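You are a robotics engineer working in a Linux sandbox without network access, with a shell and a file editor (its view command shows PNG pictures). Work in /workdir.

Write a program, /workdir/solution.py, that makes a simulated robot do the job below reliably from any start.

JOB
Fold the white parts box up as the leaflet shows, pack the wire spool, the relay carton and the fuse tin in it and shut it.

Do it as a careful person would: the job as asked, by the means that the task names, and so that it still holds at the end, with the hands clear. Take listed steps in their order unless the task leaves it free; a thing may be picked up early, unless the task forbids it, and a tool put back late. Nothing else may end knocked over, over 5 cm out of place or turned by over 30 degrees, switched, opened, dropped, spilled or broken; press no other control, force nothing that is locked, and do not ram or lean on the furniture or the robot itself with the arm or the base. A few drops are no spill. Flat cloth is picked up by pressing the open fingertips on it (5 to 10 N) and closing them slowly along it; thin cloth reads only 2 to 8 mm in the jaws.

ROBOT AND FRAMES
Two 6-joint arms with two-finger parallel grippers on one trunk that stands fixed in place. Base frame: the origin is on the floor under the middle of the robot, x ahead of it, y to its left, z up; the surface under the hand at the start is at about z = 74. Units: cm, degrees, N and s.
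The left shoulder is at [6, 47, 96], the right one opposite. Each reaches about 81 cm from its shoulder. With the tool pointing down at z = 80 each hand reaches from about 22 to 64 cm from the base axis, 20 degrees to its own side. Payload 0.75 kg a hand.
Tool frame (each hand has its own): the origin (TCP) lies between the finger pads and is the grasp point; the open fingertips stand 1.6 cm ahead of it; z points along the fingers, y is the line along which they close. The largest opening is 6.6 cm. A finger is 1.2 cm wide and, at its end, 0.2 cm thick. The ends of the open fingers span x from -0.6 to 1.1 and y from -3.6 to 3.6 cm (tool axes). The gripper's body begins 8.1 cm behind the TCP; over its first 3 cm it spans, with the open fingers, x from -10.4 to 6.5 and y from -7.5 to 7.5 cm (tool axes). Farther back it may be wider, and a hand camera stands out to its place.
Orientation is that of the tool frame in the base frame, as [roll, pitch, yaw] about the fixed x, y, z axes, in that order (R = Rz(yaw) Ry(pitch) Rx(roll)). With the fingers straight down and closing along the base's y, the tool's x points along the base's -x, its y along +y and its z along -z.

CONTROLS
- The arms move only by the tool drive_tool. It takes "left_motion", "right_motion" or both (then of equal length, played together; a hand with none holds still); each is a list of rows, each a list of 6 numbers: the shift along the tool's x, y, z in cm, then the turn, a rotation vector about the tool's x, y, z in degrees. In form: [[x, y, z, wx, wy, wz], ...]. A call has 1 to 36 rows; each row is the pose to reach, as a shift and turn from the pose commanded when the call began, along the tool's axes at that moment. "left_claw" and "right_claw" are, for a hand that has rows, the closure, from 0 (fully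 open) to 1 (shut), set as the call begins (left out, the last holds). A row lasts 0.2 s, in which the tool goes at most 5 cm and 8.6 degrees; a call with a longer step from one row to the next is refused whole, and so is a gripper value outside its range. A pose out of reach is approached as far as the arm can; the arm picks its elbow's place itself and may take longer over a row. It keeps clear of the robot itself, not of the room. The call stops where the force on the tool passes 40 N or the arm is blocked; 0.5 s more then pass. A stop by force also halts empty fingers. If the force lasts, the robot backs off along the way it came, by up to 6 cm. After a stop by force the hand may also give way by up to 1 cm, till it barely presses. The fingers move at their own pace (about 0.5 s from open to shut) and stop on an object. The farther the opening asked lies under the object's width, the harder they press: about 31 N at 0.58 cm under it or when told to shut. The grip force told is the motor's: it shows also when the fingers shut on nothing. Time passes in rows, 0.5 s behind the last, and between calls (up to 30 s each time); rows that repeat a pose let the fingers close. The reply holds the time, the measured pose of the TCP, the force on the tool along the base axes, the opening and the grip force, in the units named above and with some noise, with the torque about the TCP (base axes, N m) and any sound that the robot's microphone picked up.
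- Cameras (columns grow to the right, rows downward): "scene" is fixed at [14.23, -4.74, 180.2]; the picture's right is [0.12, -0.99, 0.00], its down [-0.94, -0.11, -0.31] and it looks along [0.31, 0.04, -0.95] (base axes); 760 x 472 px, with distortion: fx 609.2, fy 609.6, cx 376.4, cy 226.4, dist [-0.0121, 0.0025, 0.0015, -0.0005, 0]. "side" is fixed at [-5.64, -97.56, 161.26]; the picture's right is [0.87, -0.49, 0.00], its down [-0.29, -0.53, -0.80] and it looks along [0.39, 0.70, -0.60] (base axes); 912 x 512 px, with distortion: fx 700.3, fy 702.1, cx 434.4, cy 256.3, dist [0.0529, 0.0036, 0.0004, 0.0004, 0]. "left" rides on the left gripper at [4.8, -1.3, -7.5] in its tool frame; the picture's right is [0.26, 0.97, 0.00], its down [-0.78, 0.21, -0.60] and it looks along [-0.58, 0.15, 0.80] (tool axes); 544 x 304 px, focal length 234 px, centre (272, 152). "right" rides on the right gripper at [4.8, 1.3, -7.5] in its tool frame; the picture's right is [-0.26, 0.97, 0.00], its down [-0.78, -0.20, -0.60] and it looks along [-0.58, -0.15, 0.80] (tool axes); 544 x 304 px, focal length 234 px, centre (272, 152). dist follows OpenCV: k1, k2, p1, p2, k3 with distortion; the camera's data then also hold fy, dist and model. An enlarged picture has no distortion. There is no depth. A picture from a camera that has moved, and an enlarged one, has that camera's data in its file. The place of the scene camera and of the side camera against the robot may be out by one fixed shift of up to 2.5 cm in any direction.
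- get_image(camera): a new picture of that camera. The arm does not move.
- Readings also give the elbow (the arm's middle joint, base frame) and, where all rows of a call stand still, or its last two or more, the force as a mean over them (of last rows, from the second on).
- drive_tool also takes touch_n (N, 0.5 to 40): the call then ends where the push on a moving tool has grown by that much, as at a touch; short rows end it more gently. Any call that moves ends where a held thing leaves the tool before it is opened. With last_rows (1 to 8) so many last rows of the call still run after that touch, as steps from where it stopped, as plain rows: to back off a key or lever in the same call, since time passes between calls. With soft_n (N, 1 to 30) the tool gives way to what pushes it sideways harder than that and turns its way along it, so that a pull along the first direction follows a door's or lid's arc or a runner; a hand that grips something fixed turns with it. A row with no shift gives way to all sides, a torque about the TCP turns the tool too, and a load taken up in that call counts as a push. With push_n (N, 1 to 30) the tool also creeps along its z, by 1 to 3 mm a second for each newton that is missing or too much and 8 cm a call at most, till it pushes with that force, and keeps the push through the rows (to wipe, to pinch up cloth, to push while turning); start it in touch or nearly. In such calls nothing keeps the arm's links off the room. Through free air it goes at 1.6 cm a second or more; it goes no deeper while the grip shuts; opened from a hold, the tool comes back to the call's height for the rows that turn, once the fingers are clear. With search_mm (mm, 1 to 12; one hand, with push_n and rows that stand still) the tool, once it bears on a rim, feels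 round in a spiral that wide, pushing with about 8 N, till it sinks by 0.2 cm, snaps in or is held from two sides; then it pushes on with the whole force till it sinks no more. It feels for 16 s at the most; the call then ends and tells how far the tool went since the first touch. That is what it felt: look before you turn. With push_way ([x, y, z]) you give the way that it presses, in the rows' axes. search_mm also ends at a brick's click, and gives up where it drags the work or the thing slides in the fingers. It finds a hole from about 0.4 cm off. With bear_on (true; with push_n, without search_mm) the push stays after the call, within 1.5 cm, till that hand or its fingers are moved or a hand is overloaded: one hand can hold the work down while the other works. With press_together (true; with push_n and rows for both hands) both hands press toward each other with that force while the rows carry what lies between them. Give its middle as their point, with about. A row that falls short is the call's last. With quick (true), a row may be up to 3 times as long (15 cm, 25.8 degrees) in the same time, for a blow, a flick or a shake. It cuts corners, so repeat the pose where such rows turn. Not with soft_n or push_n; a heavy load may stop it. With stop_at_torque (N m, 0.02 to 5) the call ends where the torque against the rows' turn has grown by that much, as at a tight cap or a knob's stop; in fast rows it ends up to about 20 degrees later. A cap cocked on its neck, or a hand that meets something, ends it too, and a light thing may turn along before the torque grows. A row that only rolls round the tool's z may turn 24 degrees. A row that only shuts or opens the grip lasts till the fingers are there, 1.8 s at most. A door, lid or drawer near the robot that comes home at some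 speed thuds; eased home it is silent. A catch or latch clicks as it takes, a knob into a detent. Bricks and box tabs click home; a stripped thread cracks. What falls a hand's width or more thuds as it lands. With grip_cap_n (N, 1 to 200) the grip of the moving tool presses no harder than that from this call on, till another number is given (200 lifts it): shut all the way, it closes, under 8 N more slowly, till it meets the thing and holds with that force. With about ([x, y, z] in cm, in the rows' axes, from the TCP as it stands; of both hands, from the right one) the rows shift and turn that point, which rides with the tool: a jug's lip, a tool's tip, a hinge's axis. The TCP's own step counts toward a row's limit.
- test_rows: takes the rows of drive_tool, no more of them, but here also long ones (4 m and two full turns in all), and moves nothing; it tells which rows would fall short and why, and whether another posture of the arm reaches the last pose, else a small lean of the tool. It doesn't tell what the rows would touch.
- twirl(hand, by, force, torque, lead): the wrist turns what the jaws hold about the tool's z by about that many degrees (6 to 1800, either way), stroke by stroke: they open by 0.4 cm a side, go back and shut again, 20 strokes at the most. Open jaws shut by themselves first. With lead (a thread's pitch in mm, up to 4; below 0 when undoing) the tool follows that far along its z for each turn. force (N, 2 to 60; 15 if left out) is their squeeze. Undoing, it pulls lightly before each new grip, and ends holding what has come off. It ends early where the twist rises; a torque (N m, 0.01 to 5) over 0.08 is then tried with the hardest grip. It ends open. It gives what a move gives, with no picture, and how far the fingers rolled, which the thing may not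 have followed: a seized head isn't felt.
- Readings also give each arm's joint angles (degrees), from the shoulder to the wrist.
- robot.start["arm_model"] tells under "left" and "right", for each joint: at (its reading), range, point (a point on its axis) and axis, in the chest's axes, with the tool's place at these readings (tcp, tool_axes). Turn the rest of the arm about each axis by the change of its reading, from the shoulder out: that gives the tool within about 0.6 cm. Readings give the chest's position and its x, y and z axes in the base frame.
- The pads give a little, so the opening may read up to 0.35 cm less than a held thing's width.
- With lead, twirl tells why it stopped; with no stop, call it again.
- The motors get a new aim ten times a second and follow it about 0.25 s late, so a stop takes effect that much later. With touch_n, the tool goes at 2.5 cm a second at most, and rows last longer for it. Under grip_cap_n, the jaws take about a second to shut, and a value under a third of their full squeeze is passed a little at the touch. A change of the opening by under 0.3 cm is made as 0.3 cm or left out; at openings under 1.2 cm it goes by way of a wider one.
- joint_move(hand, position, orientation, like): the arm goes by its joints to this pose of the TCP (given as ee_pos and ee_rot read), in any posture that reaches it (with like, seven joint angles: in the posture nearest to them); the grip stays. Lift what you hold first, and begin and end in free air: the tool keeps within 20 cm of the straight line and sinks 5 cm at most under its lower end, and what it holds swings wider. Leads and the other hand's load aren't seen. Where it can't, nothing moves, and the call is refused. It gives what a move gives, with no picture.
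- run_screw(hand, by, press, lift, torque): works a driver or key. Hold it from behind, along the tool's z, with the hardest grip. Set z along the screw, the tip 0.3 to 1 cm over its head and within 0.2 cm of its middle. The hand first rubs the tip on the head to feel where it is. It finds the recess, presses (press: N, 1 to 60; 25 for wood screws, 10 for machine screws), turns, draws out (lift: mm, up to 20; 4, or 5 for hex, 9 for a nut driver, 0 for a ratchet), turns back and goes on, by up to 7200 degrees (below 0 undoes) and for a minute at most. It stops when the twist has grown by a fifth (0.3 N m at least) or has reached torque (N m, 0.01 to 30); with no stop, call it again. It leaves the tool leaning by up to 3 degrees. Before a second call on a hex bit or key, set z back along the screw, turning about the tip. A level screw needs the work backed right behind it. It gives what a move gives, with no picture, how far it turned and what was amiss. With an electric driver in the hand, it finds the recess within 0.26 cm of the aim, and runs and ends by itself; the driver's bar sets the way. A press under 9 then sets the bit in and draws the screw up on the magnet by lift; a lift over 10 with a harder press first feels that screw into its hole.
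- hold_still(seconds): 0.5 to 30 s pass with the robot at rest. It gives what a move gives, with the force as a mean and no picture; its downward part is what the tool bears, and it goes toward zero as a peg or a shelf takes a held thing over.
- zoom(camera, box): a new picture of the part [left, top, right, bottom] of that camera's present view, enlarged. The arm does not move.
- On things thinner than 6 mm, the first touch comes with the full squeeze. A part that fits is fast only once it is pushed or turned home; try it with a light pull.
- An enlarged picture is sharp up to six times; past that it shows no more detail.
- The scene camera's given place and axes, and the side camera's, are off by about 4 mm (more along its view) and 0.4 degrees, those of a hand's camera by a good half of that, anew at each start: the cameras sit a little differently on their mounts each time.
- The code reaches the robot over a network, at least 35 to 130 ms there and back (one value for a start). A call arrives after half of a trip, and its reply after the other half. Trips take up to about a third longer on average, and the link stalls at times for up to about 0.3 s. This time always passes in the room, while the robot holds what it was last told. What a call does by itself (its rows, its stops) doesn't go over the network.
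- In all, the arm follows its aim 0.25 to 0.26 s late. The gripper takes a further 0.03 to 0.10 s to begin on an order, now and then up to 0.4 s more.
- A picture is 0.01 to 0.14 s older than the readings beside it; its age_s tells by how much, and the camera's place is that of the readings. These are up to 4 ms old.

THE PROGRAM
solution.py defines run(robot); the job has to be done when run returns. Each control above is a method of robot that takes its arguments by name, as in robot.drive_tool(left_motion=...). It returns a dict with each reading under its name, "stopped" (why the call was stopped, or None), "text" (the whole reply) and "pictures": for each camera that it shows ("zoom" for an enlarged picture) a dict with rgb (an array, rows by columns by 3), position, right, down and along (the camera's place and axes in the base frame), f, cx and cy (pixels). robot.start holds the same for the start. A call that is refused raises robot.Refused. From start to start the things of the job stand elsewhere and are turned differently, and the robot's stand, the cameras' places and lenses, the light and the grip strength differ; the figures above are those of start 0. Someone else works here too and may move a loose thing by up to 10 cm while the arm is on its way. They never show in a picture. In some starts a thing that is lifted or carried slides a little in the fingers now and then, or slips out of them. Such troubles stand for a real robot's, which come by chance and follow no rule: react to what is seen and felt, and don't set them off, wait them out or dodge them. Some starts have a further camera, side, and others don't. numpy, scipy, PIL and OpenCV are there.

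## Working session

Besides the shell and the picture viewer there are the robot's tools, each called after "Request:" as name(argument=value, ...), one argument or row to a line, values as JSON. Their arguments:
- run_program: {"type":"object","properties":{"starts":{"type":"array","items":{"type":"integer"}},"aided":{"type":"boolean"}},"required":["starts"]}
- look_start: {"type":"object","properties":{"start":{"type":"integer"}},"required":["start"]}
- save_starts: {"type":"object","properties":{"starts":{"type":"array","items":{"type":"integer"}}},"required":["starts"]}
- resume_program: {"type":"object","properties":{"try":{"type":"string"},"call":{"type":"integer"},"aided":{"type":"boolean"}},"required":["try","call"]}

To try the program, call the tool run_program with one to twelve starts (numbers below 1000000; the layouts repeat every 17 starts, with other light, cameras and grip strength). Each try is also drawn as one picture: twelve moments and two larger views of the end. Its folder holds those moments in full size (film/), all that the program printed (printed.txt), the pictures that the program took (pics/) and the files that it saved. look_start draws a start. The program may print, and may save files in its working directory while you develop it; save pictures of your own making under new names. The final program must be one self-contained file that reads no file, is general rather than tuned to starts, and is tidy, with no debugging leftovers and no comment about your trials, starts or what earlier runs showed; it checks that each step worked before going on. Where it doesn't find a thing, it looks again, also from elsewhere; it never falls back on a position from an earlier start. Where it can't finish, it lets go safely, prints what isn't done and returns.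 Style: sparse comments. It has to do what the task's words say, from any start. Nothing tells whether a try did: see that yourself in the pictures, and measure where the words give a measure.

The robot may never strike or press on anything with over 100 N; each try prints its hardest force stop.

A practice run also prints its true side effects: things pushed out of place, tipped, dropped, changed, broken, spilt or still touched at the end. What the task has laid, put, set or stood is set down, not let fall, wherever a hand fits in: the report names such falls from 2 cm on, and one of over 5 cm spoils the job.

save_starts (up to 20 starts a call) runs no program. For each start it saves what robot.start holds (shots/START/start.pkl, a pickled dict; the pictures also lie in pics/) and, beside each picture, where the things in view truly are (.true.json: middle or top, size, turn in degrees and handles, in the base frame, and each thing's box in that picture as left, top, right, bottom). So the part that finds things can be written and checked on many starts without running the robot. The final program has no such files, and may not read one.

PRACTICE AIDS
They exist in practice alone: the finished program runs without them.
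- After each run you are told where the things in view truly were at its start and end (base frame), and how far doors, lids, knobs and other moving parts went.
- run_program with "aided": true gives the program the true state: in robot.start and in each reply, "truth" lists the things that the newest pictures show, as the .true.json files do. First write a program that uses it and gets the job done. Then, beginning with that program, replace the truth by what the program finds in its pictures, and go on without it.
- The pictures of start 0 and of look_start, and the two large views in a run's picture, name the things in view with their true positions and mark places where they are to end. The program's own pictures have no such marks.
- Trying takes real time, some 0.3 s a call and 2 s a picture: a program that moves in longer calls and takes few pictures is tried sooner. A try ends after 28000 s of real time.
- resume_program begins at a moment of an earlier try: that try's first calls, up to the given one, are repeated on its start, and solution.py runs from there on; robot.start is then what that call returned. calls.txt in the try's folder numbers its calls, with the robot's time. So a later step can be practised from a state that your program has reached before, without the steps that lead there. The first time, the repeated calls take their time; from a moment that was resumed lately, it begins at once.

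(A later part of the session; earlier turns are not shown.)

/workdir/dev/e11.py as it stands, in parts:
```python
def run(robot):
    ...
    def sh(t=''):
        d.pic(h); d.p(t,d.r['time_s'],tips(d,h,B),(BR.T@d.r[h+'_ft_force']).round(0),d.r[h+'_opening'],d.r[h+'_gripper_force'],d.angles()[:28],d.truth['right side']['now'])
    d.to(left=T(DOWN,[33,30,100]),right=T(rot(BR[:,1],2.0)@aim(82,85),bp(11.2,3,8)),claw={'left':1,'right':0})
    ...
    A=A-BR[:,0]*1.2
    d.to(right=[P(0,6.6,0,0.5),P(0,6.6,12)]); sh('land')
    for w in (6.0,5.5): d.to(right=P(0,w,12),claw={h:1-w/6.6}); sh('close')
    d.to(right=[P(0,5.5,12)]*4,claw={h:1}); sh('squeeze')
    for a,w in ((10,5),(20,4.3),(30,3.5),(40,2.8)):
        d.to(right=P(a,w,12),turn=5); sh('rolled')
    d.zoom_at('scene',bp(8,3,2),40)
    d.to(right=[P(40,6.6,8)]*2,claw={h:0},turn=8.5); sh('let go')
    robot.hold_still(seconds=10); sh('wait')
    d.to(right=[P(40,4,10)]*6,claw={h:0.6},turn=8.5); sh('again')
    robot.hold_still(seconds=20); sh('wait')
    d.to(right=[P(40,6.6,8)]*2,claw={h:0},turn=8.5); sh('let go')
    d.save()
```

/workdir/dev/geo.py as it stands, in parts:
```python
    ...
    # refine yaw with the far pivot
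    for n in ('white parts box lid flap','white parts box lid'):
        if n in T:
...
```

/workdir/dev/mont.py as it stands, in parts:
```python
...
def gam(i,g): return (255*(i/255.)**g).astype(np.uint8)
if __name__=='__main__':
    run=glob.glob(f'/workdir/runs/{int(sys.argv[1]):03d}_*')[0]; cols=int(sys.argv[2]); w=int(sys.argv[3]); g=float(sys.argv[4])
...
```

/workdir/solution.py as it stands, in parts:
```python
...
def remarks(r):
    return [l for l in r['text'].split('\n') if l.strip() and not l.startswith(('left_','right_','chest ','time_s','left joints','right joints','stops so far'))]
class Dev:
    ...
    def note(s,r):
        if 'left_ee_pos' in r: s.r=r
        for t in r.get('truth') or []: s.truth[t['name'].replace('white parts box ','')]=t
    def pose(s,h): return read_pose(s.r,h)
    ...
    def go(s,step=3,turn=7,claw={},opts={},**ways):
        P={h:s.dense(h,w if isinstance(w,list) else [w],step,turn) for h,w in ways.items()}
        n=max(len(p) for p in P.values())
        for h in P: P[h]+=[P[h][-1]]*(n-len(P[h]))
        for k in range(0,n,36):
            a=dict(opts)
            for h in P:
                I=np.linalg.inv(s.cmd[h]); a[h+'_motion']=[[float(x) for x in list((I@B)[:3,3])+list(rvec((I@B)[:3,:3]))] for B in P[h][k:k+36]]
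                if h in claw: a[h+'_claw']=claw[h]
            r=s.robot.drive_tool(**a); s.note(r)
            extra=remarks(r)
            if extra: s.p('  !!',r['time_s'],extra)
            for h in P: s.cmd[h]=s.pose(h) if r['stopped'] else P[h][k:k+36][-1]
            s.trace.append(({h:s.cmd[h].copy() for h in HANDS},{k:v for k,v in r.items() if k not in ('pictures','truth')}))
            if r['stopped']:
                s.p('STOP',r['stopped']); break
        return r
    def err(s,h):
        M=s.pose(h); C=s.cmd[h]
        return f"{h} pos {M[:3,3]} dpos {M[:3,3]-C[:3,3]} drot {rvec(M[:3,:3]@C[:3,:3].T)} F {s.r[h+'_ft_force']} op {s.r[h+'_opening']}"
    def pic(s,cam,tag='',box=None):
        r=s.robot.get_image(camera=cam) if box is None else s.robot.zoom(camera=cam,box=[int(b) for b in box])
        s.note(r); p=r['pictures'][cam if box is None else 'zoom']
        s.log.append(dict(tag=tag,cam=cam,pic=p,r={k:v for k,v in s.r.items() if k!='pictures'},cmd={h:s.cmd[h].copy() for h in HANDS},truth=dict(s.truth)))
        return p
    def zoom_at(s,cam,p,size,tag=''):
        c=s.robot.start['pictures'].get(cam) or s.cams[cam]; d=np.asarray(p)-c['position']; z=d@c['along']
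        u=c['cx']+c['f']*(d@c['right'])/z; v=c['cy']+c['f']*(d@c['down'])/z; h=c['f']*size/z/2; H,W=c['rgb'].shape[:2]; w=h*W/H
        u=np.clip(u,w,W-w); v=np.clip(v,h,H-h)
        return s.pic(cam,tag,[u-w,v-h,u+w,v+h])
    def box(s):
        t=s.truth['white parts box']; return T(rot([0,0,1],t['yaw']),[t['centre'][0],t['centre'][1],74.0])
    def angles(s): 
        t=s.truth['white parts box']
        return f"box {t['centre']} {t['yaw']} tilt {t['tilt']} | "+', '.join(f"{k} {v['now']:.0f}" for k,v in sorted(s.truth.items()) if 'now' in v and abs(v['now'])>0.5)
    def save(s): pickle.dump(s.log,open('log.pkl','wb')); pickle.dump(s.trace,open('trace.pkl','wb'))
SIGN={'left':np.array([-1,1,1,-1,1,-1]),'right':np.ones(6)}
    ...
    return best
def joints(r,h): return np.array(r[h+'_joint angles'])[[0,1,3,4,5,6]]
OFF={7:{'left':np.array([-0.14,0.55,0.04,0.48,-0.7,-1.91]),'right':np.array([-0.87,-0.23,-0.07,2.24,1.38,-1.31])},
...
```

View /workdir/v/m.png

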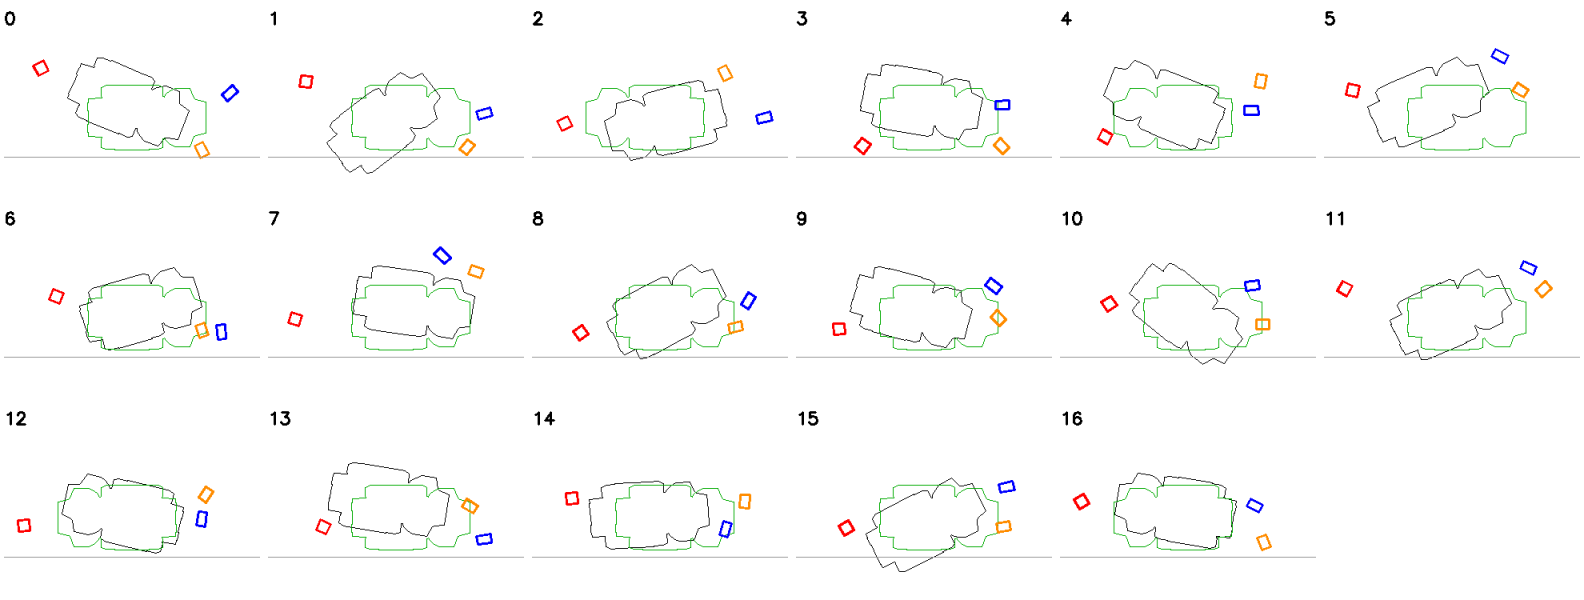

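```bash
mkdir -p /workdir/src; cd /workdir/src; cat > a_core.py <<'E'
"""Folds a roll-end mailer box with two arms, packs three things in it and shuts it."""
import cv2
import numpy as np
from scipy.ndimage import map_coordinates
from scipy.optimize import least_squares
from scipy.spatial.transform import Rotation

TABLE = 74.0
JAWS = 6.6
X, Y, Z = np.eye(3)


class Failed(Exception):
    pass


# ---------------------------------------------------------------- poses

def unit(v):
    return np.asarray(v, float) / np.linalg.norm(v)


def sin(deg):
    return np.sin(np.radians(deg))


def cos(deg):
    return np.cos(np.radians(deg))


def rot(axis, deg):
    return cv2.Rodrigues(unit(axis) * np.radians(deg))[0]


def rotvec(R):
    return Rotation.from_matrix(R).as_rotvec(degrees=True)


def pose(R, p):
    M = np.eye(4)
    M[:3, :3], M[:3, 3] = R, p
    return M


def shift(x, y, z):
    return pose(np.eye(3), [x, y, z])


def about(p, axis, deg):
    R = rot(axis, deg)
    return pose(R, p - R @ p)


def apply(M, points):
    return np.asarray(points, float) @ M[:3, :3].T + M[:3, 3]


def blend(A, B, t):
    turn = Rotation.from_rotvec(rotvec(A[:3, :3].T @ B[:3, :3]) * t, degrees=True).as_matrix()
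    return pose(A[:3, :3] @ turn, A[:3, 3] * (1 - t) + B[:3, 3] * t)


def hand(point, fingers, jaws):
    """Fingertip pose; the hand's camera lies on the side jaws x fingers."""
    z = unit(fingers)
    y = unit(jaws - z * (z @ jaws))
    return pose(np.column_stack([np.cross(y, z), y, z]), point)


def ramp(a, b, step):
    return np.linspace(a, b, int(np.ceil(abs(b - a) / step)) + 1)


# ---------------------------------------------------------------- arms

TIP = shift(0, 0, 1.6)
UNTIP = shift(0, 0, -1.6)
UPPER, ELBOW_SET, FORE, WRIST = 30.0, 5.95, 30.0, 19.97 + 1.6
LOW = np.array([-172, -100, 17, -172, -102, -172])
HIGH = np.array([172, 68, 170, 172, 122, 172])
STIFF = np.array([1.5, 4.8, 4.2, 0.4, 0.9, 0.25])  # N m per degree
PLAY = np.array([0.22, 0.58, 0.48, 0.17, 0.15, 0.24])  # degrees


class Arm:
    """Poses are true fingertip poses; offsets, sag, friction and load are fed forward."""

    def __init__(self, name, reading):
        self.name = name
        self.side = 1 if name == "left" else -1
        self.sign = np.array([-1, 1, 1, -1, 1, -1]) if name == "left" else np.ones(6)
        self.shoulder = np.array([6, 47.0 * self.side, 96])
        self.offset = np.zeros(6)
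        self.bias = np.zeros(6)
        self.take(reading)
        self.resume()

    def take(self, reading):
        angles = np.array(reading[self.name + "_joint angles"])[[0, 1, 3, 4, 5, 6]]
        R = Rotation.from_euler("xyz", reading[self.name + "_ee_rot"], degrees=True).as_matrix()
        self.read = pose(R, reading[self.name + "_ee_pos"])
        fine = self.ik(self.read @ TIP, angles)
        self.joints = fine if fine is not None and np.abs(fine - angles).max() < 0.3 else angles
        self.force = np.array(reading[self.name + "_ft_force"])
        self.opening = reading[self.name + "_opening"]
        self.squeeze = reading[self.name + "_gripper_force"]

    def resume(self):
        self.command = self.read
        self.goal = self.tip()
        self.aim = self.joints + self.offset
        self.load = np.zeros(6)
        self.way = np.zeros(6)

    def chain(self, q):
        a = q * self.sign
        R1 = rot(Z, a[0])
        R2 = R1 @ rot(Y, a[1])
        R3 = R2 @ rot(Y, a[2])
        R4 = R3 @ rot(Z, a[3])
        R5 = R4 @ rot(Y, a[4])
        elbow = self.shoulder + R2 @ [ELBOW_SET, 0, UPPER]
        wrist = elbow + R3[:, 2] * FORE
        points = np.array([self.shoulder, self.shoulder, elbow, wrist, wrist, wrist])
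        axes = np.array([Z, R2[:, 1], R3[:, 1], R4[:, 2], R5[:, 1], R5[:, 2]]) * self.sign[:, None]
        return pose(R5 @ rot(Z, a[5]), wrist + R5[:, 2] * WRIST), points, axes

    def fk(self, q):
        return self.chain(q)[0]

    def ik(self, M, near):
        w = M[:3, 3] - M[:3, 2] * WRIST - self.shoulder
        upper = np.hypot(UPPER, ELBOW_SET)
        c = (w @ w - upper ** 2 - FORE ** 2) / (2 * upper * FORE)
        if abs(c) > 1:
            return None
        bend, kink = np.arccos(c), np.arctan2(ELBOW_SET, UPPER)
        lift = np.arctan2(np.hypot(w[0], w[1]), w[2]) - np.arctan2(FORE * np.sin(bend), upper + FORE * c)
        a = np.degrees([np.arctan2(w[1], w[0]), lift - kink, bend + kink])
        W = (rot(Z, a[0]) @ rot(Y, a[1] + a[2])).T @ M[:3, :3]
        options = []
        for s in (1, -1):
            b = np.degrees([np.arctan2(s * W[1, 2], s * W[0, 2]), s * np.arccos(np.clip(W[2, 2], -1, 1)),
                            np.arctan2(s * W[2, 1], -s * W[2, 0])])
            q = np.r_[a, b] * self.sign
            q[[3, 5]] += 360 * np.round((near - q)[[3, 5]] / 360)
            options.append(q)
        return min(options, key=lambda q: np.abs(q - near).sum())

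    def posture(self, M):
        """The joints for M with the wrist bent the usual way, or None."""
        q = self.ik(M, np.array([0, 0, 0, 0, 720.0, 0]))
        if q is not None:
            q[[3, 5]] = (q[[3, 5]] + 180) % 360 - 180
        return q if self.allows(q, 2) else None

    def allows(self, q, margin=0):
        return q is not None and (q - self.offset > LOW + margin).all() and (q - self.offset < HIGH - margin).all()

    def tip(self):
        return self.fk(self.joints + self.offset)

    def sag(self, q):
        M, p, axes = self.chain(q)
        masses = [((p[1] + p[2]) / 2, 0.9, 1), ((p[2] + p[3]) / 2, 0.8, 2),
                  (p[3] + M[:3, 2] * 4, 0.25, 4), (apply(M, [-2.5, 0, -13.6]), 0.6, 5)]
        g = np.array([sum(np.cross(c - p[j], -0.0981 * m * Z) @ axes[j] for c, m, k in masses if k >= j)
                      for j in range(6)])
        return g * [0, 0.13, 0.16, 0.7, 0.4, 0] + [0, 0.35, 0, 0, 0, 0], PLAY + [0, 0.08 * (g[1] - 6), 0, 0, 0, 0]

    def order(self, M, load):
        """The pose to command next so that the fingertips come to M and exert the wrench load."""
        q = self.ik(M, self.aim)
        if not self.allows(q):
            raise Failed(f"the {self.name} hand cannot reach {M[:3, 3].round(1)}")
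        _, p, axes = self.chain(q)
        torque = ((np.cross(M[:3, 3] - p, load[:3]) + load[3:]) * axes).sum(1) / 100
        aim = q + torque / STIFF
        self.way = np.clip(self.way + (aim - self.aim) / 0.12, -1, 1)
        self.aim, self.goal, self.load = aim, M, load
        sag, play = self.sag(q)
        return self.fk(aim - self.offset - sag - self.bias + play * self.way) @ UNTIP


def pressing(M, force, finger=0.0):
    """A waypoint that presses down on the table, with the fingertip at finger along the jaws."""
    push = -force * Z
    return M, np.r_[push, np.cross(M[:3, 1] * finger, push)]


class Rig:
    def __init__(self, robot):
        self.robot = robot
        self.arms = [Arm(name, robot.start) for name in ("left", "right")]
        self.text = ""

    def call(self, control, **arguments):
        reply = getattr(self.robot, control)(**arguments)
        if "left_ee_pos" in reply:
            for arm in self.arms:
                arm.take(reply)
        self.text = reply["text"]
        return reply

    def place(self, arm, M):
        """Goes to M by the joints, which also fixes the commanded pose."""
        arm.aim = arm.posture(M)
        arm.way = np.sign(arm.aim - arm.joints - arm.offset)
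        command = arm.order(M, np.zeros(6))
        like = np.insert(arm.aim, 2, 0)
        angles = Rotation.from_matrix(command[:3, :3]).as_euler("xyz", degrees=True)
        self.call("joint_move", hand=arm.name, position=command[:3, 3].tolist(), orientation=angles.tolist(),
                  like=like.tolist())
        arm.command = command

    def rows(self, arm, way, step, turn):
        commands = []
        for point in way:
            M, load = point if isinstance(point, tuple) else (point, np.zeros(6))
            A, before = arm.goal, arm.load
            n = int(max(np.linalg.norm(M[:3, 3] - A[:3, 3]) / step,
                        np.linalg.norm(rotvec(A[:3, :3].T @ M[:3, :3])) / turn) + 0.999) or 1
            for t in np.arange(1, n + 1) / n:
                C = arm.order(blend(A, M, t), before + (load - before) * t)
                last = commands[-1] if commands else arm.command
                k = int(max(np.linalg.norm(C[:3, 3] - last[:3, 3]) / 4.9,
                            np.linalg.norm(rotvec(last[:3, :3].T @ C[:3, :3])) / 8.5)) + 1
                commands += [blend(last, C, (i + 1) / k) for i in range(k)]
        return commands

    def move(self, ways, opening=None, cap=None, step=3.0, turn=6.0):
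        """Leads the arms through their waypoints together; returns why they were stopped, or None."""
        plans = {arm: self.rows(arm, way, step, turn) for arm, way in ways.items()}
        count = max(len(plan) for plan in plans.values())
        for first in range(0, count, 36):
            arguments = {} if cap is None else {"grip_cap_n": cap}
            for arm, plan in plans.items():
                part = (plan + plan[-1:] * count)[first:min(first + 36, count)]
                steps = [np.linalg.inv(arm.command) @ C for C in part]
                arguments[arm.name + "_motion"] = [[*S[:3, 3].tolist(), *rotvec(S[:3, :3]).tolist()] for S in steps]
                arm.command = part[-1]
                if opening is not None:
                    arguments[arm.name + "_claw"] = float(np.clip(1 - opening / JAWS, 0, 1))
            reply = self.call("drive_tool", **arguments)
            stopped = reply["stopped"] or ("out of reach" if "out of reach" in reply["text"] else None)
            if stopped:
                for arm in plans:
                    arm.resume()
                return stopped
        return None

    def travel(self, arm, M, opening=None):
        """Goes straight to M through free air, turning the hand the way its joints allow."""
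        first, last = arm.ik(arm.goal, arm.aim), arm.posture(M)
        if last is None:
            raise Failed(f"the {arm.name} hand cannot reach {M[:3, 3].round(1)}")
        way = []
        for t in ramp(0, 1, 10 / max(np.abs(last - first).max(), 1))[1:]:
            W = arm.fk(first + (last - first) * t)
            straight = pose(W[:3, :3], arm.goal[:3, 3] * (1 - t) + M[:3, 3] * t)
            way.append(straight if arm.allows(arm.ik(straight, first + (last - first) * t), 1) else W)
        stopped = self.move({arm: way}, opening, step=4.0, turn=7.0)
        if not stopped:
            error = arm.joints + arm.offset - arm.aim
            arm.bias += 0.4 * np.clip(error, -0.6, 0.6)
        return stopped
E
cat > ../dev/mock.py <<'E'
"""kinematic stand-in for the robot: checks rows, limits, wrist flips"""
import sys,pickle,numpy as np,runpy
S=runpy.run_path('/workdir/solution.py'); globals().update({k:v for k,v in S.items() if not k.startswith('__')})
class Mock:
    class Refused(Exception): pass
    mock=True
    def __init__(s,n):
        s.start=pickle.load(open(f'/workdir/shots/{n}/start.pkl','rb')); s.a={h:Arm(h,s.start) for h in ('left','right')}
        s.q={h:a.joints.copy() for h,a in s.a.items()}; s.c={h:a.read for h,a in s.a.items()}; s.op={h:6.6 for h in s.a}; s.n=0; s.t=0; s.hist=[]
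        import json,glob
        s.start['truth']=[t for f in glob.glob(f'/workdir/shots/{n}/pics/*.true.json') for t in json.load(open(f))['things']]
    def reply(s):
        s.n+=1; r=dict(text='',stopped=None,time_s=round(s.t,1),pictures={})
        for h,a in s.a.items():
            q=s.q[h]+a.sag(s.q[h])[0]; M=a.fk(q)@UNTIP
            r.update({h+'_ee_pos':M[:3,3],h+'_ee_rot':Rotation.from_matrix(M[:3,:3]).as_euler('xyz',degrees=True),h+'_joint angles':np.insert(q,2,0),h+'_ft_force':[0,0,0],h+'_moment':[0,0,0],h+'_opening':s.op[h],h+'_gripper_force':0})
        return r
    def joint_move(s,hand,position,orientation,like):
        s.c[hand]=pose(Rotation.from_euler('xyz',orientation,degrees=True).as_matrix(),position); s.q[hand]=s.a[hand].ik(s.c[hand]@TIP,np.delete(like,2)); return s.reply()
    def drive_tool(s,**k):
        n=max(len(k.get(h+'_motion',[])) for h in s.a); C=dict(s.c); s.t+=0.2*n+0.8
        for i in range(n):
            for h,a in s.a.items():
                if h+'_motion' not in k: continue
                r=k[h+'_motion'][i]; M=C[h]@pose(Rotation.from_rotvec(r[3:],degrees=True).as_matrix(),r[:3]); q=a.ik(M@TIP,s.q[h])
                if q is None: print('MOCK reach',s.n,h,M[:3,3]); continue
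                if np.abs(q-s.q[h]).max()>22 or abs(q[4])<12 or q[2]<14.5: print('MOCK fast/singular',s.n,h,q.round(0))
                s.q[h]=q; s.c[h]=M
                if h+'_claw' in k: s.op[h]=6.6*(1-k[h+'_claw'])
            s.hist.append((s.n,{h:s.q[h].copy() for h in s.a}))
        return s.reply()
    def get_image(s,**k): return s.reply()
    zoom=hold_still=get_image
def body(a,q):
    M,p,_=a.chain(q+a.sag(q)[0]); P=[]
    for z,r in ((-3,1.3),(-5.5,2.8),(-13,3),(-17,3),(-21.5,4)): P.append([*apply(M,[0,0,z]),r])
    for y in (-6,-3,0,3,6): P.append([*apply(M,[-0.5,y,-10.2]),2.0])
    P.append([*apply(M,[5.3,-1.3*a.side,-9.6]),1.5])
    for x in (-5,-8.8): P.append([*apply(M,[x,0,-13.1]),2.6])
    for t in (0.25,0.5,0.75,1): P.append([*(p[3]+(p[2]-p[3])*t),3.5])
    return np.array(P)
if __name__=='__main__':
    m=Mock(int(sys.argv[1]))
    try: run(m)
    finally:
        w={}
        for n,q in m.hist:
            A,B=[body(m.a[h],q[h]) for h in m.a]; AB=np.vstack([A,B])
            g=(np.linalg.norm(A[:,None,:3]-B[None,:,:3],axis=2)-A[:,None,3]-B[None,:,3]).min()
            for k,v in (('hands',g-1.5),('table',(AB[:,2]-AB[:,3]-74).min()),('platform',(np.hypot(np.maximum(AB[:,0]-16,0),np.maximum(AB[:,2]-83.3,0))-AB[:,3]).min()-1.5),('leaflet',(60-AB[:,0]-AB[:,3]+0.3*(AB[:,2]-74))[np.abs(AB[:,1])<28].min(initial=9))):
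                if v<0: w.setdefault(k,{}); w[k][n]=min(w[k].get(n,0),round(float(v),1))
        print('calls',m.n,'time',round(m.t),w)
E
cat > z_dev.py <<'E'


# ---------------------------------------------------------------- development only
np.set_printoptions(precision=2, suppress=True, linewidth=200)
OFF={7:{'left':[-0.14,0.55-0.3,0.04,0.48,-0.7,-1.91],'right':[-0.87,-0.23+0.27,-0.07,2.24,1.38,-1.31]}}
LOG=open('out.txt','w'); TRUTH={}; TRACE=[]; PICS=[]
def log(*a): print(*a,file=LOG,flush=True)
_call=Rig.call
def _logged(self,control,**k):
    r=_call(self,control,**k); self.n=getattr(self,'n',0)+1; self.time=r.get('time_s')
    for t in r.get('truth') or []: TRUTH[t['name'].replace('white parts box ','')]=dict(t,n=self.n)
    extra=[l for l in r['text'].split('\n') if l.strip() and not l.startswith(('left_','right_','chest ','time_s','left joints','right joints','stops so far'))]
    if extra and control in('drive_tool','hold_still'): log('  !!',self.n,extra)
    st={a.name:dict(cmd=a.command,joints=a.joints,offset=a.offset.copy(),goal=a.goal,load=a.load,aim=a.aim,way=a.way,force=a.force,moment=r.get(a.name+'_moment'),opening=a.opening,read=a.read) for a in self.arms}
    TRACE.append((control,st))
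    for name,p in (r.get('pictures') or {}).items(): PICS.append(dict(n=self.n,cam=k.get('camera',name),zoom=name=='zoom',pic=p,arms=st,truth=dict(TRUTH)))
    return r
Rig.call=_logged
def dump():
    import pickle; pickle.dump(TRACE,open('trace.pkl','wb')); pickle.dump(PICS,open('log.pkl','wb'))
SHORT={'right side':'Rs','left side':'Ls','right front ear':'Rfe','left front ear':'Lfe','right back ear':'Rbe','left back ear':'Lbe','front wall':'fw','wall top':'wt','inner wall':'iw','back wall':'bw','lid':'lid','lid flap':'flap','right lid wing':'Rw','left lid wing':'Lw'}
def true_box():
    t=TRUTH['white parts box']; return pose(rot(Z,t['yaw']),[*t['centre'][:2],TABLE])
def show(job,tag,arm=None,cams=None,only=None):
    rig=job.rig
    for c in cams if cams is not None else [arm.name if arm else 'scene']: rig.call('get_image',camera=c)
    t=TRUTH['white parts box']; s=f"{rig.n} {tag}: {t['centre'][0]},{t['centre'][1]},{t['yaw']}"+(f" tilt {t['tilt']}" if t['tilt'] else '')+' '
    s+=' '.join(f"{SHORT[k]}{'' if v['n']>rig.n-len(cams or [1]) else '?'}={v['now']:.0f}" for k,v in sorted(TRUTH.items()) if 'now' in v and abs(v['now'])>0.7 and (only is None or SHORT[k] in only))
    if arm:
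        I=np.linalg.inv(job.box); M=arm.tip()
        s+=f" | {apply(I,M[:3,3]).round(1)} err {I[:3,:3]@(M-arm.goal)[:3,3]} r {(I[:3,:3]@rotvec(M[:3,:3]@arm.goal[:3,:3].T)).round(0)} F {(I[:3,:3]@arm.force).round(0)} op {arm.opening}"
    log(s)
def snap(job,cam,p,size):
    rig=job.rig; c=rig.robot.start['pictures'].get(cam) or CAMS[cam]; d=apply(job.box,p)-c['position']; z=d@c['along']
    u=c['cx']+c['f']*(d@c['right'])/z; v=c['cy']+c['f']*(d@c['down'])/z; h=c['f']*size/z/2; H,W=c['rgb'].shape[:2]; w=h*W/H
    u=np.clip(u,w,W-w); v=np.clip(v,h,H-h); rig.call('zoom',camera=cam,box=[int(b) for b in (u-w,v-h,u+w,v+h)])
CAMS={}
def begin(robot,n=7):
    for t in robot.start.get('truth') or []: TRUTH[t['name'].replace('white parts box ','')]=dict(t,n=0)
    rig=Rig(robot)
    for a in rig.arms: a.offset=np.array(OFF[n][a.name]); a.resume()
    job=Job(rig)
    if not hasattr(robot,'mock'):
        for c in ('scene','side'):
            if c not in (robot.start.get('pictures') or {}): CAMS[c]=rig.call('get_image',camera=c)['pictures'][c]
    robot.start.setdefault('pictures',{})
    job.set_box(true_box()); return job
def resee(job):
    if not hasattr(job.rig.robot,'mock'): job.rig.call('get_image',camera='scene'); job.set_box(true_box())
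E
cat > c_fold.py <<'E'


# ---------------------------------------------------------------- folding
# Box frame: origin on the table under the middle of the base, y towards the lid, x towards the robot.
# It is left-handed when the lid lies to the left, so that one choreography serves both cases.

CARD = 0.3
SPRING = 27.0  # degrees by which a crease springs back


class Job:
    def __init__(self, rig):
        self.rig = rig
        self.box = np.eye(4)
        self.front, self.rear = rig.arms

    def set_box(self, M):
        lid_left = M[1, 1] > 0
        self.box = M @ np.diag([-1 if lid_left else 1, 1, 1, 1])
        self.front, self.rear = self.rig.arms[::-1] if lid_left else self.rig.arms

    def world(self, M):
        return self.box @ M @ np.diag([1, np.sign(np.linalg.det(self.box)), 1, 1])

    def go(self, arm, way, **options):
        stopped = self.rig.move({arm: way}, **options)
        if stopped:
            raise Failed(f"the {arm.name} hand was stopped: {stopped}")

    def rise(self, arm, height, opening=None):
        M = arm.goal
        if M[2, 3] < TABLE + height:
            self.go(arm, [M, shift(0, 0, TABLE + height - M[2, 3]) @ M], opening=opening)

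    def come(self, arm, M, height=9.0, opening=None):
        """Brings the hand over M."""
        self.rise(arm, height)
        stopped = self.rig.travel(arm, shift(0, 0, max(TABLE + height - M[2, 3], 0)) @ M, opening)
        if stopped:
            raise Failed(f"the {arm.name} hand was stopped: {stopped}")

    def park(self, arm):
        self.come(arm, parked(arm), 12)

    def drag(self, target):
        """Slides the flat blank to the target pose under the fingertips of both hands."""
        spots = {self.front: (0, -9), self.rear: (0, 19)}
        holds = {}
        for arm, spot in spots.items():
            p = apply(self.box, [*spot, CARD])
            out = unit((p - arm.shoulder) * [1, 1, 0])
            holds[arm] = hand(p, out * cos(62) - Z * sin(62), np.cross(Z, out))
            self.come(arm, holds[arm], 5, opening=0)
        self.rig.move({arm: [shift(0, 0, 1) @ M, M, pressing(M, 7), pressing(M, 7)] for arm, M in holds.items()}, step=1.5)
        inside = {arm: apply(np.linalg.inv(self.box), arm.tip()[:3, 3]) for arm in holds}
        start = self.box
        turn = rotvec(target[:3, :3] @ start[:3, :3].T)[2]
        way = {arm: [] for arm in holds}
        for t in ramp(0, 1, 0.1)[1:]:
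            B = pose(rot(Z, turn * t) @ start[:3, :3], start[:3, 3] * (1 - t) + target[:3, 3] * t)
            for arm, M in holds.items():
                W = pose(M[:3, :3], apply(B, inside[arm]))
                last = way[arm][-1][0] if way[arm] else M
                push = 3.0 * unit((W - last)[:3, 3] * [1, 1, 0] + 1e-9) - 7 * Z
                way[arm].append((W, np.r_[push, 0, 0, 0]))
        self.rig.move(way, step=1.0)
        self.rig.move({arm: [pressing(arm.tip(), 4), arm.tip(), shift(0, 0, 5) @ arm.tip()] for arm in holds})
        self.box = target

    def crease(self, arm, hinge, out, width, goal, facing, now=0.0):
        """Raises a panel with one hand: one fingertip stands on the card inside the hinge, the other
        takes the panel's edge, and the hand rolls inwards. Each stroke takes the edge higher up the pad."""
        hinge, along = np.array([*hinge, 0.0]), np.cross(out, Z)
        own = np.sign(along @ (apply(np.linalg.inv(self.box), arm.shoulder) - hinge))

        def edge(angle):
            return np.array([width * cos(angle) + 0.15 * sin(angle), 0.15 + width * sin(angle) - 0.15 * cos(angle)])

        def stroke(angle, target):
            foot = np.array([max(edge(angle)[0] + 0.5 - JAWS, -2.8), CARD])
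            level = -2.6 if angle < 4 else 0.0
            up = (edge(angle) - foot) @ [-sin(level), cos(level)]
            steps = []
            for a in ramp(angle, target, 5):
                d = edge(a) - foot
                gap = np.sqrt(max(d @ d - up ** 2, 0.1))
                roll = np.degrees(np.arctan2(d[1], d[0]) - np.arctan2(up, gap))
                if roll > (28 if angle < 4 else 52):
                    break
                steps.append((roll, gap, a))
            return foot, steps

        def fingers(foot, roll, gap, lean):
            jaws = out * cos(roll) + Z * sin(roll)
            down = (out * sin(roll) - Z * cos(roll)) * cos(lean) - along * own * sin(lean)
            p = hinge + out * foot[0] + Z * (foot[1] + 0.55 * sin(lean)) + jaws * gap / 2
            return self.world(hand(p, down, jaws * facing))

        def standing(foot, roll, gap, lean, force):
            M = fingers(foot, roll, gap, lean)
            return pressing(M, force, -gap / 2 * np.sign(M[:3, 1] @ self.box[:3, :3] @ out))

        while now < goal - 1:
            foot, steps = stroke(now, goal + SPRING)
            level, gap = steps[0][:2]
            lean = next((a for a in range(2, 32, 2) if all(
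                arm.posture(shift(0, 0, 1) @ fingers(foot, r, g, a)) is not None for r, g, _ in steps)), 32)
            force = 18 if now < 4 else 12
            start = fingers(foot, level, JAWS, lean)
            if now < 4:
                self.come(arm, start, 7, JAWS)
            self.go(arm, [shift(0, 0, 0.8) @ start, start, pressing(start, force * 0.6), pressing(start, force)], step=1.5)
            if DEBUG: show(self, f'landed lean {lean}', arm)
            self.go(arm, [standing(foot, level, gap, lean, force)] * 4, opening=gap - 0.8, cap=12)
            if DEBUG: show(self, f'squeezed {gap:.2f}', arm)
            self.go(arm, [standing(foot, r, g, lean, force) for r, g, _ in steps], opening=steps[-1][1] - 0.8, turn=6.5)
            roll, gap, reached = steps[-1]
            if DEBUG: show(self, f'rolled {roll:.0f} {gap:.2f} {reached:.0f}', arm)
            now = reached - min(SPRING, 15 + reached / 5)
            self.go(arm, [standing(foot, roll, JAWS, lean, 6)] * 2, opening=JAWS)
            if DEBUG: show(self, f'let go {now:.0f}', arm)
            if now < goal - 1:
                self.go(arm, [standing(foot, r, JAWS, lean, 5) for r in ramp(roll, 0, 7)] + [fingers(foot, 0, JAWS, lean)])
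        M = fingers(foot, roll, JAWS, lean)
        self.go(arm, [M, M @ shift(0, 0, -7)])


def parked(arm):
    return hand([33, 36 * arm.side, TABLE + 24], -Z, Y)
E
cat > ../dev/x1.py <<'E'
DEBUG=True
def run(robot):
    job=begin(robot); rig=job.rig
    try:
        for a in rig.arms: rig.place(a,parked(a)); show(job,'placed',a,[])
        job.drag(pose(rot(Z,180),[39,2,TABLE])); show(job,'dragged'); resee(job)
        job.park(job.rear)
        job.crease(job.front,(8.65,-5.5),X,5.35,87,-1); show(job,'near')
        job.crease(job.front,(-8.65,-5.5),-X,5.35,87,1); show(job,'far')
    except Failed as e: log('FAILED',e); print(e)
    finally: dump()
E
cat > ../dev/mk <<'E'
#!/bin/bash
# mk experiment.py [mock start]
cd /workdir; cat src/[a-c]_*.py src/z_dev.py dev/$1 > solution.py; mkdir -p /tmp/mock; cd /tmp/mock; [ -n "$2" ] && python3 /workdir/dev/mock.py $2
E
chmod +x ../dev/mk; ../dev/mk x1.py 7; grep -v '!!' /tmp/mock/out.txt | cut -c1-60 | head -50
```

```text
MOCK fast/singular 3 right [ 37.  22. 118.  -2.   9.   1.]
MOCK fast/singular 4 right [ 37.  24. 118.  -2.   7.   1.]
MOCK fast/singular 4 right [ 37.  26. 119.  -2.   5.   1.]
MOCK fast/singular 4 right [ 37.  28. 118.  -2.   3.   1.]
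MOCK fast/singular 4 right [ 37.  29. 118.  -2.   2.   1.]
MOCK fast/singular 4 right [ 37.  30. 119.  -2.   3.   1.]
MOCK fast/singular 4 right [ 37.  30. 119.  -2.   3.   1.]
MOCK fast/singular 5 right [ 37.  30. 121.  -7.   1.   6.]
MOCK fast/singular 5 right [ 37.  31. 122. -44.  -0.  44.]
MOCK fast/singular 5 right [ 38.  31. 123.  19.  -2. -19.]
MOCK fast/singular 5 right [ 39.  29. 124.  29.  -2. -28.]
MOCK fast/singular 5 right [ 40.  29. 124.  35.  -2. -34.]
MOCK fast/singular 5 right [ 41.  29. 124.  40.  -3. -38.]
MOCK fast/singular 5 left [ 46.  38. 104.  -7.  11.  10.]
MOCK fast/singular 5 right [ 42.  29. 124.  44.  -3. -41.]
MOCK fast/singular 5 left [ 47.  38. 106.  -9.  10.  13.]
MOCK fast/singular 5 right [ 43.  29. 125.  47.  -4. -44.]
MOCK fast/singular 5 left [ 48.  37. 108. -13.   9.  17.]
MOCK fast/singular 5 right [ 44.  29. 125.  50.  -4. -46.]
MOCK fast/singular 5 left [ 48.  36. 110. -18.   7.  23.]
MOCK fast/singular 5 right [ 44.  29. 125.  53.  -4. -47.]
MOCK fast/singular 5 left [ 49.  35. 112. -25.   6.  30.]
MOCK fast/singular 5 right [ 45.  29. 125.  55.  -5. -49.]
MOCK fast/singular 5 left [ 49.  34. 114. -35.   5.  41.]
MOCK fast/singular 5 right [ 46.  29. 126.  57.  -5. -50.]
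MOCK fast/singular 5 left [ 50.  33. 116. -50.   4.  57.]
MOCK fast/singular 5 right [ 46.  29. 126.  57.  -5. -50.]
MOCK fast/singular 6 left [ 50.  33. 117. -51.   5.  57.]
MOCK fast/singular 6 right [ 46.  28. 126.  57.  -5. -51.]
MOCK fast/singular 6 left [ 50.  33. 116. -51.   4.  57.]
MOCK fast/singular 6 right [ 46.  28. 125.  57.  -5. -51.]
MOCK fast/singular 6 left [ 50.  28. 117. -26.   7.  33.]
MOCK fast/singular 6 right [  46.   23.  127.  123.   -5. -116.]
MOCK fast/singular 6 left [ 50.  24. 117. -17.  11.  23.]
MOCK fast/singular 6 right [  46.   19.  127.  152.   -9. -145.]
MOCK fast/singular 8 right [  46.   19.  127.  152.   -9. -145.]
the right hand cannot reach [ 41.9 -17.1  93.9]
calls 9 time 14 {'table': {4: -0.2, 5: -1.2, 6: -0.9}}
1 placed: 46.0,-1.4,172.0  | [ 18.2 -35.4  24. ] err [ 0.15 
2 placed: 46.0,-1.4,172.0  | [ 8.2 36.3 24. ] err [ 0.09  0.
8 dragged: 46.0,-1.4,172.0 
FAILED the right hand cannot reach [ 41.9 -17.1  93.9]
```

```bash
cd /workdir/src; python3 - <<'E'
s=open('c_fold.py').read()
a=s.index("    def drag(self"); b=s.index("    def crease(")
s=s[:a]+'''    def drag(self, target):
        """Slides the flat blank to the target pose under the fingertips of both hands."""
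        start = self.box
        turn = rotvec(target[:3, :3] @ start[:3, :3].T)[2]
        stages = [pose(rot(Z, turn * t) @ start[:3, :3], start[:3, 3] * (1 - t) + target[:3, 3] * t)
                  for t in ramp(0, 1, 0.1)]
        holds = {}
        for arm, spot in ((self.front, (2, -10, CARD)), (self.rear, (2, 20, CARD))):
            points = [apply(B, spot) for B in stages]
            holds[arm] = upright(arm, points, np.cross(Z, points[0] - arm.shoulder))
            self.come(arm, holds[arm], 5, opening=0)
        self.rig.move({arm: [shift(0, 0, 1) @ M, M, pressing(M, 7), pressing(M, 7)] for arm, M in holds.items()}, step=1.5)
        ways = {}
        for arm, M in holds.items():
            spot = apply(np.linalg.inv(start), arm.tip()[:3, 3])
            points = np.array([apply(B, spot) for B in stages])
            ways[arm] = [(pose(M[:3, :3], p), np.r_[3.0 * unit(d + 1e-9) - 7 * Z, 0, 0, 0])
                         for p, d in zip(points[1:], np.diff(points, axis=0))]
        self.rig.move(ways, step=1.0)
        self.rig.move({arm: [pressing(arm.tip(), 4), arm.tip(), shift(0, 0, 5) @ arm.tip()] for arm in holds})
        self.box = target

'''+s[b:]
s=s.replace('''def parked(arm):''','''def upright(arm, points, jaws):
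    """The steepest hand that reaches all the points; its pose at the first."""
    out = unit((np.mean(points, axis=0) - arm.shoulder) * [1, 1, 0])
    for lean in range(0, 50, 3):
        fingers = out * sin(lean) - Z * cos(lean)
        if all(arm.posture(hand(p + Z * up, fingers, jaws)) is not None for p in points for up in (0, 8)):
            return hand(points[0], fingers, jaws)
    raise Failed(f"the {arm.name} hand cannot reach {np.round(points[0], 1)}")


def parked(arm):''')
s=s.replace("arm.posture(shift(0, 0, 1) @ fingers(foot, r, g, a)) is not None for r, g, _ in steps)), 32)","arm.posture(shift(0, 0, up) @ fingers(foot, r, g, a)) is not None\n                for r, g, _ in steps for up in (0, 7 if r < 1 else 1))), 32)")
open('c_fold.py','w').write(s)
E
../dev/mk x1.py 7; grep -v '!!' /tmp/mock/out.txt | cut -c1-40 | head -50
```

```text
the left hand cannot reach [35.6  8.  81.3]
calls 38 time 51 {'table': {5: 0, 12: -0.3, 14: 0, 16: 0, 34: -0.5}}
1 placed: 46.0,-1.4,172.0  | [ 18.2 -35.
2 placed: 46.0,-1.4,172.0  | [ 8.2 36.3 
8 dragged: 46.0,-1.4,172.0 
14 landed lean 2: 46.0,-1.4,172.0  | [12
16 squeezed 6.11: 46.0,-1.4,172.0  | [11
18 rolled 24 5.96 30: 46.0,-1.4,172.0  |
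20 let go 9: 46.0,-1.4,172.0  | [10.8 -5
23 landed lean 2: 46.0,-1.4,172.0  | [11
25 squeezed 6.10: 46.0,-1.4,172.0  | [11
27 rolled 51 5.59 66: 46.0,-1.4,172.0  |
29 let go 39: 46.0,-1.4,172.0  | [ 9.9 -
32 landed lean 4: 46.0,-1.4,172.0  | [10
34 squeezed 6.10: 46.0,-1.4,172.0  | [10
36 rolled 52 3.66 114: 46.0,-1.4,172.0  
38 let go 87: 46.0,-1.4,172.0  | [ 8.7 -
FAILED the left hand cannot reach [35.6 
```

```bash
cd /workdir/src; python3 - <<'E'
s=open('c_fold.py').read()
s=s.replace("self.go(arm, [M, M @ shift(0, 0, -7)])","self.go(arm, [M, shift(0, 0, 2) @ M] + [shift(0, 0, 2 + (roll - r) / 10) @ fingers(foot, r, JAWS, lean) for r in ramp(roll, 5, 7)])")
open('c_fold.py','w').write(s)
E
../dev/mk x1.py 7; grep -v '!!' /tmp/mock/out.txt | cut -c1-40 | tail -12
```

```text
calls 69 time 91 {'table': {5: 0, 12: -0.3, 14: 0, 16: 0, 34: -0.5, 41: -1.7, 50: -0.6, 59: -0.5, 63: -0.6}}
45 squeezed 6.11: 46.0,-1.4,172.0  | [-1
47 rolled 24 5.96 30: 46.0,-1.4,172.0  |
49 let go 9: 46.0,-1.4,172.0  | [-11.   
52 landed lean 2: 46.0,-1.4,172.0  | [-9
54 squeezed 6.10: 46.0,-1.4,172.0  | [-1
56 rolled 51 5.59 66: 46.0,-1.4,172.0  |
58 let go 39: 46.0,-1.4,172.0  | [-9.9 -
61 landed lean 2: 46.0,-1.4,172.0  | [-8
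63 squeezed 6.10: 46.0,-1.4,172.0  | [-9
65 rolled 52 3.66 114: 46.0,-1.4,172.0  
67 let go 87: 46.0,-1.4,172.0  | [-8.8 -
69 far: 46.0,-1.4,172.0 
```

Request:
run_program(
  starts=[7],
  aided=true,
)

```text
start 7: the program ran to its end; ended at 50 s after 35 calls; force stops 0; side effects: parcel right side is still touched; picture: runs/016_start7/film.png
truly, at the start (base frame, cm): white parts box middle [46.0, -1.4, 74.1], turned 172.0 degrees; wire spool middle [38.2, 43.4, 74.9], turned 162.0 degrees; white parts box inside top [45.9, -1.6, 74.3], turned 172.0 degrees; relay carton middle [58.8, -34.5, 74.9], turned 71.0 degrees; fuse tin middle [65.6, -20.0, 74.8], turned 46.0 degrees; white parts box right front ear middle [36.2, 10.3, 74.1], turned to -0.0 degrees (shut 90.0, open 0.0); white parts box right lid wing middle [32.9, -20.2, 74.1], turned to 0.0 degrees (shut 90.0, open 0.0); white parts box lid middle [43.1, -21.4, 74.1], turned to 0.0 degrees (shut 90.0, open 0.0); white parts box right side middle [34.8, 0.2, 74.1], turned to -0.0 degrees (shut 90.0, open 0.0); white parts box lid flap middle [41.8, -30.6, 74.1], turned to 0.0 degrees (shut 90.0, open 0.0); white parts box wall top middle [47.9, 11.7, 74.1], turned to -0.0 degrees (shut 90.0, open 0.0); white parts box front wall middle [47.4, 8.8, 74.1], turned to -0.0 degrees (shut 90.0, open 0.0); white parts box right back ear middle [33.3, -10.0, 74.1], turned to 0.0 degrees (shut 90.0, open 0.0); white parts box inner wall middle [48.3, 14.7, 74.1], turned to -0.0 degrees (shut 90.0, open 0.0); white parts box back wall middle [44.5, -11.7, 74.1], turned to -0.0 degrees (shut 90.0, open 0.0); white parts box left lid wing middle [53.2, -23.1, 74.1], turned to 0.0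 degrees (shut 90.0, open 0.0)
truly, at the end (base frame, cm): white parts box middle [39.9, 1.9, 74.1], turned 178.0 degrees; wire spool middle [38.2, 43.4, 74.9], turned 162.0 degrees; white parts box inside top [39.9, 1.7, 74.3], turned 178.0 degrees; relay carton middle [58.8, -34.5, 74.9], turned 71.0 degrees; fuse tin middle [65.6, -20.0, 74.8], turned 46.0 degrees; white parts box right front ear middle [28.9, 12.5, 74.2], turned to 1.3 degrees (shut 90.0, open 0.0); white parts box right side middle [28.6, 2.2, 74.1], turned to 0.0 degrees (shut 90.0, open 0.0); white parts box front wall middle [40.2, 12.2, 74.2], turned to 0.5 degrees (shut 90.0, open 0.0); white parts box wall top middle [40.3, 15.2, 74.2], turned to 0.2 degrees (shut 90.0, open 0.0); white parts box inner wall middle [40.4, 18.2, 74.2], turned to 0.0 degrees (shut 90.0, open 0.0); white parts box right back ear middle [28.3, -8.0, 74.2], turned to 0.0 degrees (shut 90.0, open 0.0); white parts box back wall middle [39.6, -8.4, 74.1], turned to -0.0 degrees (shut 90.0, open 0.0); white parts box left front ear middle [51.5, 11.8, 74.2], turned to 1.1 degrees (shut 90.0, open 0.0); white parts box left side middle [51.2, 1.6, 74.1], turned to 0.0 degrees (shut 90.0, open 0.0); white parts box right lid wing middle [29.1, -18.2, 74.2], turned to 0.2 degrees (shut 90.0, open 0.0); white parts box left back ear middle [50.9, -8.7, 74.2], turned to 0.1 degrees (shut 90.0, open 0.0)
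truly, parts that move: white parts box right front ear turns from 90 (shut) to 0 (open) degrees: -0 at the start, -0 to 1.3 on the way, 1.3 at the end; white parts box right lid wing turns from 90 (shut) to 0 (open) degrees: 0 at the start, 0 to 0.2 on the way, 0.2 at the end; white parts box lid turns from 90 (shut) to 0 (open) degrees: 0 at the start, 0 to 0 on the way, 0 at the end; white parts box right side turns from 90 (shut) to 0 (open) degrees: -0 at the start, -0 to 0.1 on the way, 0 at the end; white parts box lid flap turns from 90 (shut) to 0 (open) degrees: 0 at the start, 0 to 0.1 on the way, 0.1 at the end; white parts box wall top turns from 90 (shut) to 0 (open) degrees: -0 at the start, -0 to 0.2 on the way, 0.2 at the end; white parts box front wall turns from 90 (shut) to 0 (open) degrees: -0 at the start, -0 to 0.9 on the way, 0.5 at the end; white parts box right back ear turns from 90 (shut) to 0 (open) degrees: 0 at the start, 0 to 0 on the way, 0 at the end
the left hand was stopped: stopped in row 4 (left hand): the held thing left the tool; the commanded pose is now the measured one
```

```bash
cd /workdir; cat $(ls -d runs/* | tail -1)/out.txt
```

```text
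1 placed: 46.0,-1.4,172.0  | [ 18.  -35.2  24.1] err [-0.04  0.02  0.13] r [-0.  0.  0.] F [-2.  2.  1.] op 6.59
2 placed: 46.0,-1.4,172.0  | [ 8.  36.1 24.1] err [-0.06 -0.01  0.14] r [-0.  0. -0.] F [-2. -1.  1.] op 6.59
8 dragged: 40.3,1.6,177.0 
14 landed lean 2: 40.3,1.6,177.0  | [11.4 -5.5  0.1] err [ 0.2   0.01 -0.03] r [-0.  0. -0.] F [-1.  0. 18.] op 6.59
16 squeezed 6.11: 40.2,1.6,177.0  | [10.8 -5.5  0.2] err [-0.1   0.03  0.01] r [-0. -0.  0.] F [-1. -2. 19.] op 5.46
18 rolled 24 5.96 30: 40.2,1.6,177.0  | [10.4 -5.6  1.3] err [-0.18 -0.05 -0.23] r [-0.  1. -1.] F [ 2. -1. 18.] op 5.03
20 let go 9: 40.5,1.4,177.0  | [10.8 -5.3  1.6] err [-0.12  0.22 -0.02] r [ 0.  0. -1.] F [-2.  1.  2.] op 6.55
23 landed lean 2: 40.5,1.6,177.0  | [11.2 -5.4  0.3] err [ 0.01  0.15 -0.04] r [ 0.  0. -0.] F [-1.  1. 16.] op 6.59
25 squeezed 6.10: 40.3,1.6,177.0  | [10.7 -5.3  0.3] err [-0.23  0.15 -0.02] r [ 0. -0.  0.] F [-0. -2. 11.] op 5.3
27 rolled 51 5.59 66: 40.2,1.6,177.0  | [ 9.6 -5.4  2.1] err [-0.03  0.1  -0.4 ] r [-0.  2. -1.] F [ 3. -1. 15.] op 4.72
29 let go 39: 40.3,1.6,177.0 tilt 1 bw=-1 | [10.1 -5.4  2.8] err [ 0.15  0.12 -0.05] r [-1.  1. -1.] F [-4.  4.  4.] op 6.51
32 landed lean 4: 40.4,1.7,177.0 fw=1 Lfe=1 Rfe=1 | [10.2 -5.6  0.3] err [ 0.12 -0.05 -0.07] r [-0.  0. -1.] F [ 1.  1. 14.] op 6.59
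34 squeezed 6.10: 40.3,1.7,177.0 Lfe=1 Rfe=1 | [ 9.7 -5.5  0.3] err [-0.09 -0.04 -0.06] r [ 0. -0.  0.] F [ 1. -2. 12.] op 5.46
  !! 35 ['stopped in row 4 (left hand): the held thing left the tool; the commanded pose is now the measured one']
FAILED the left hand was stopped: stopped in row 4 (left hand): the held thing left the tool; the commanded pose is now the measured one
```

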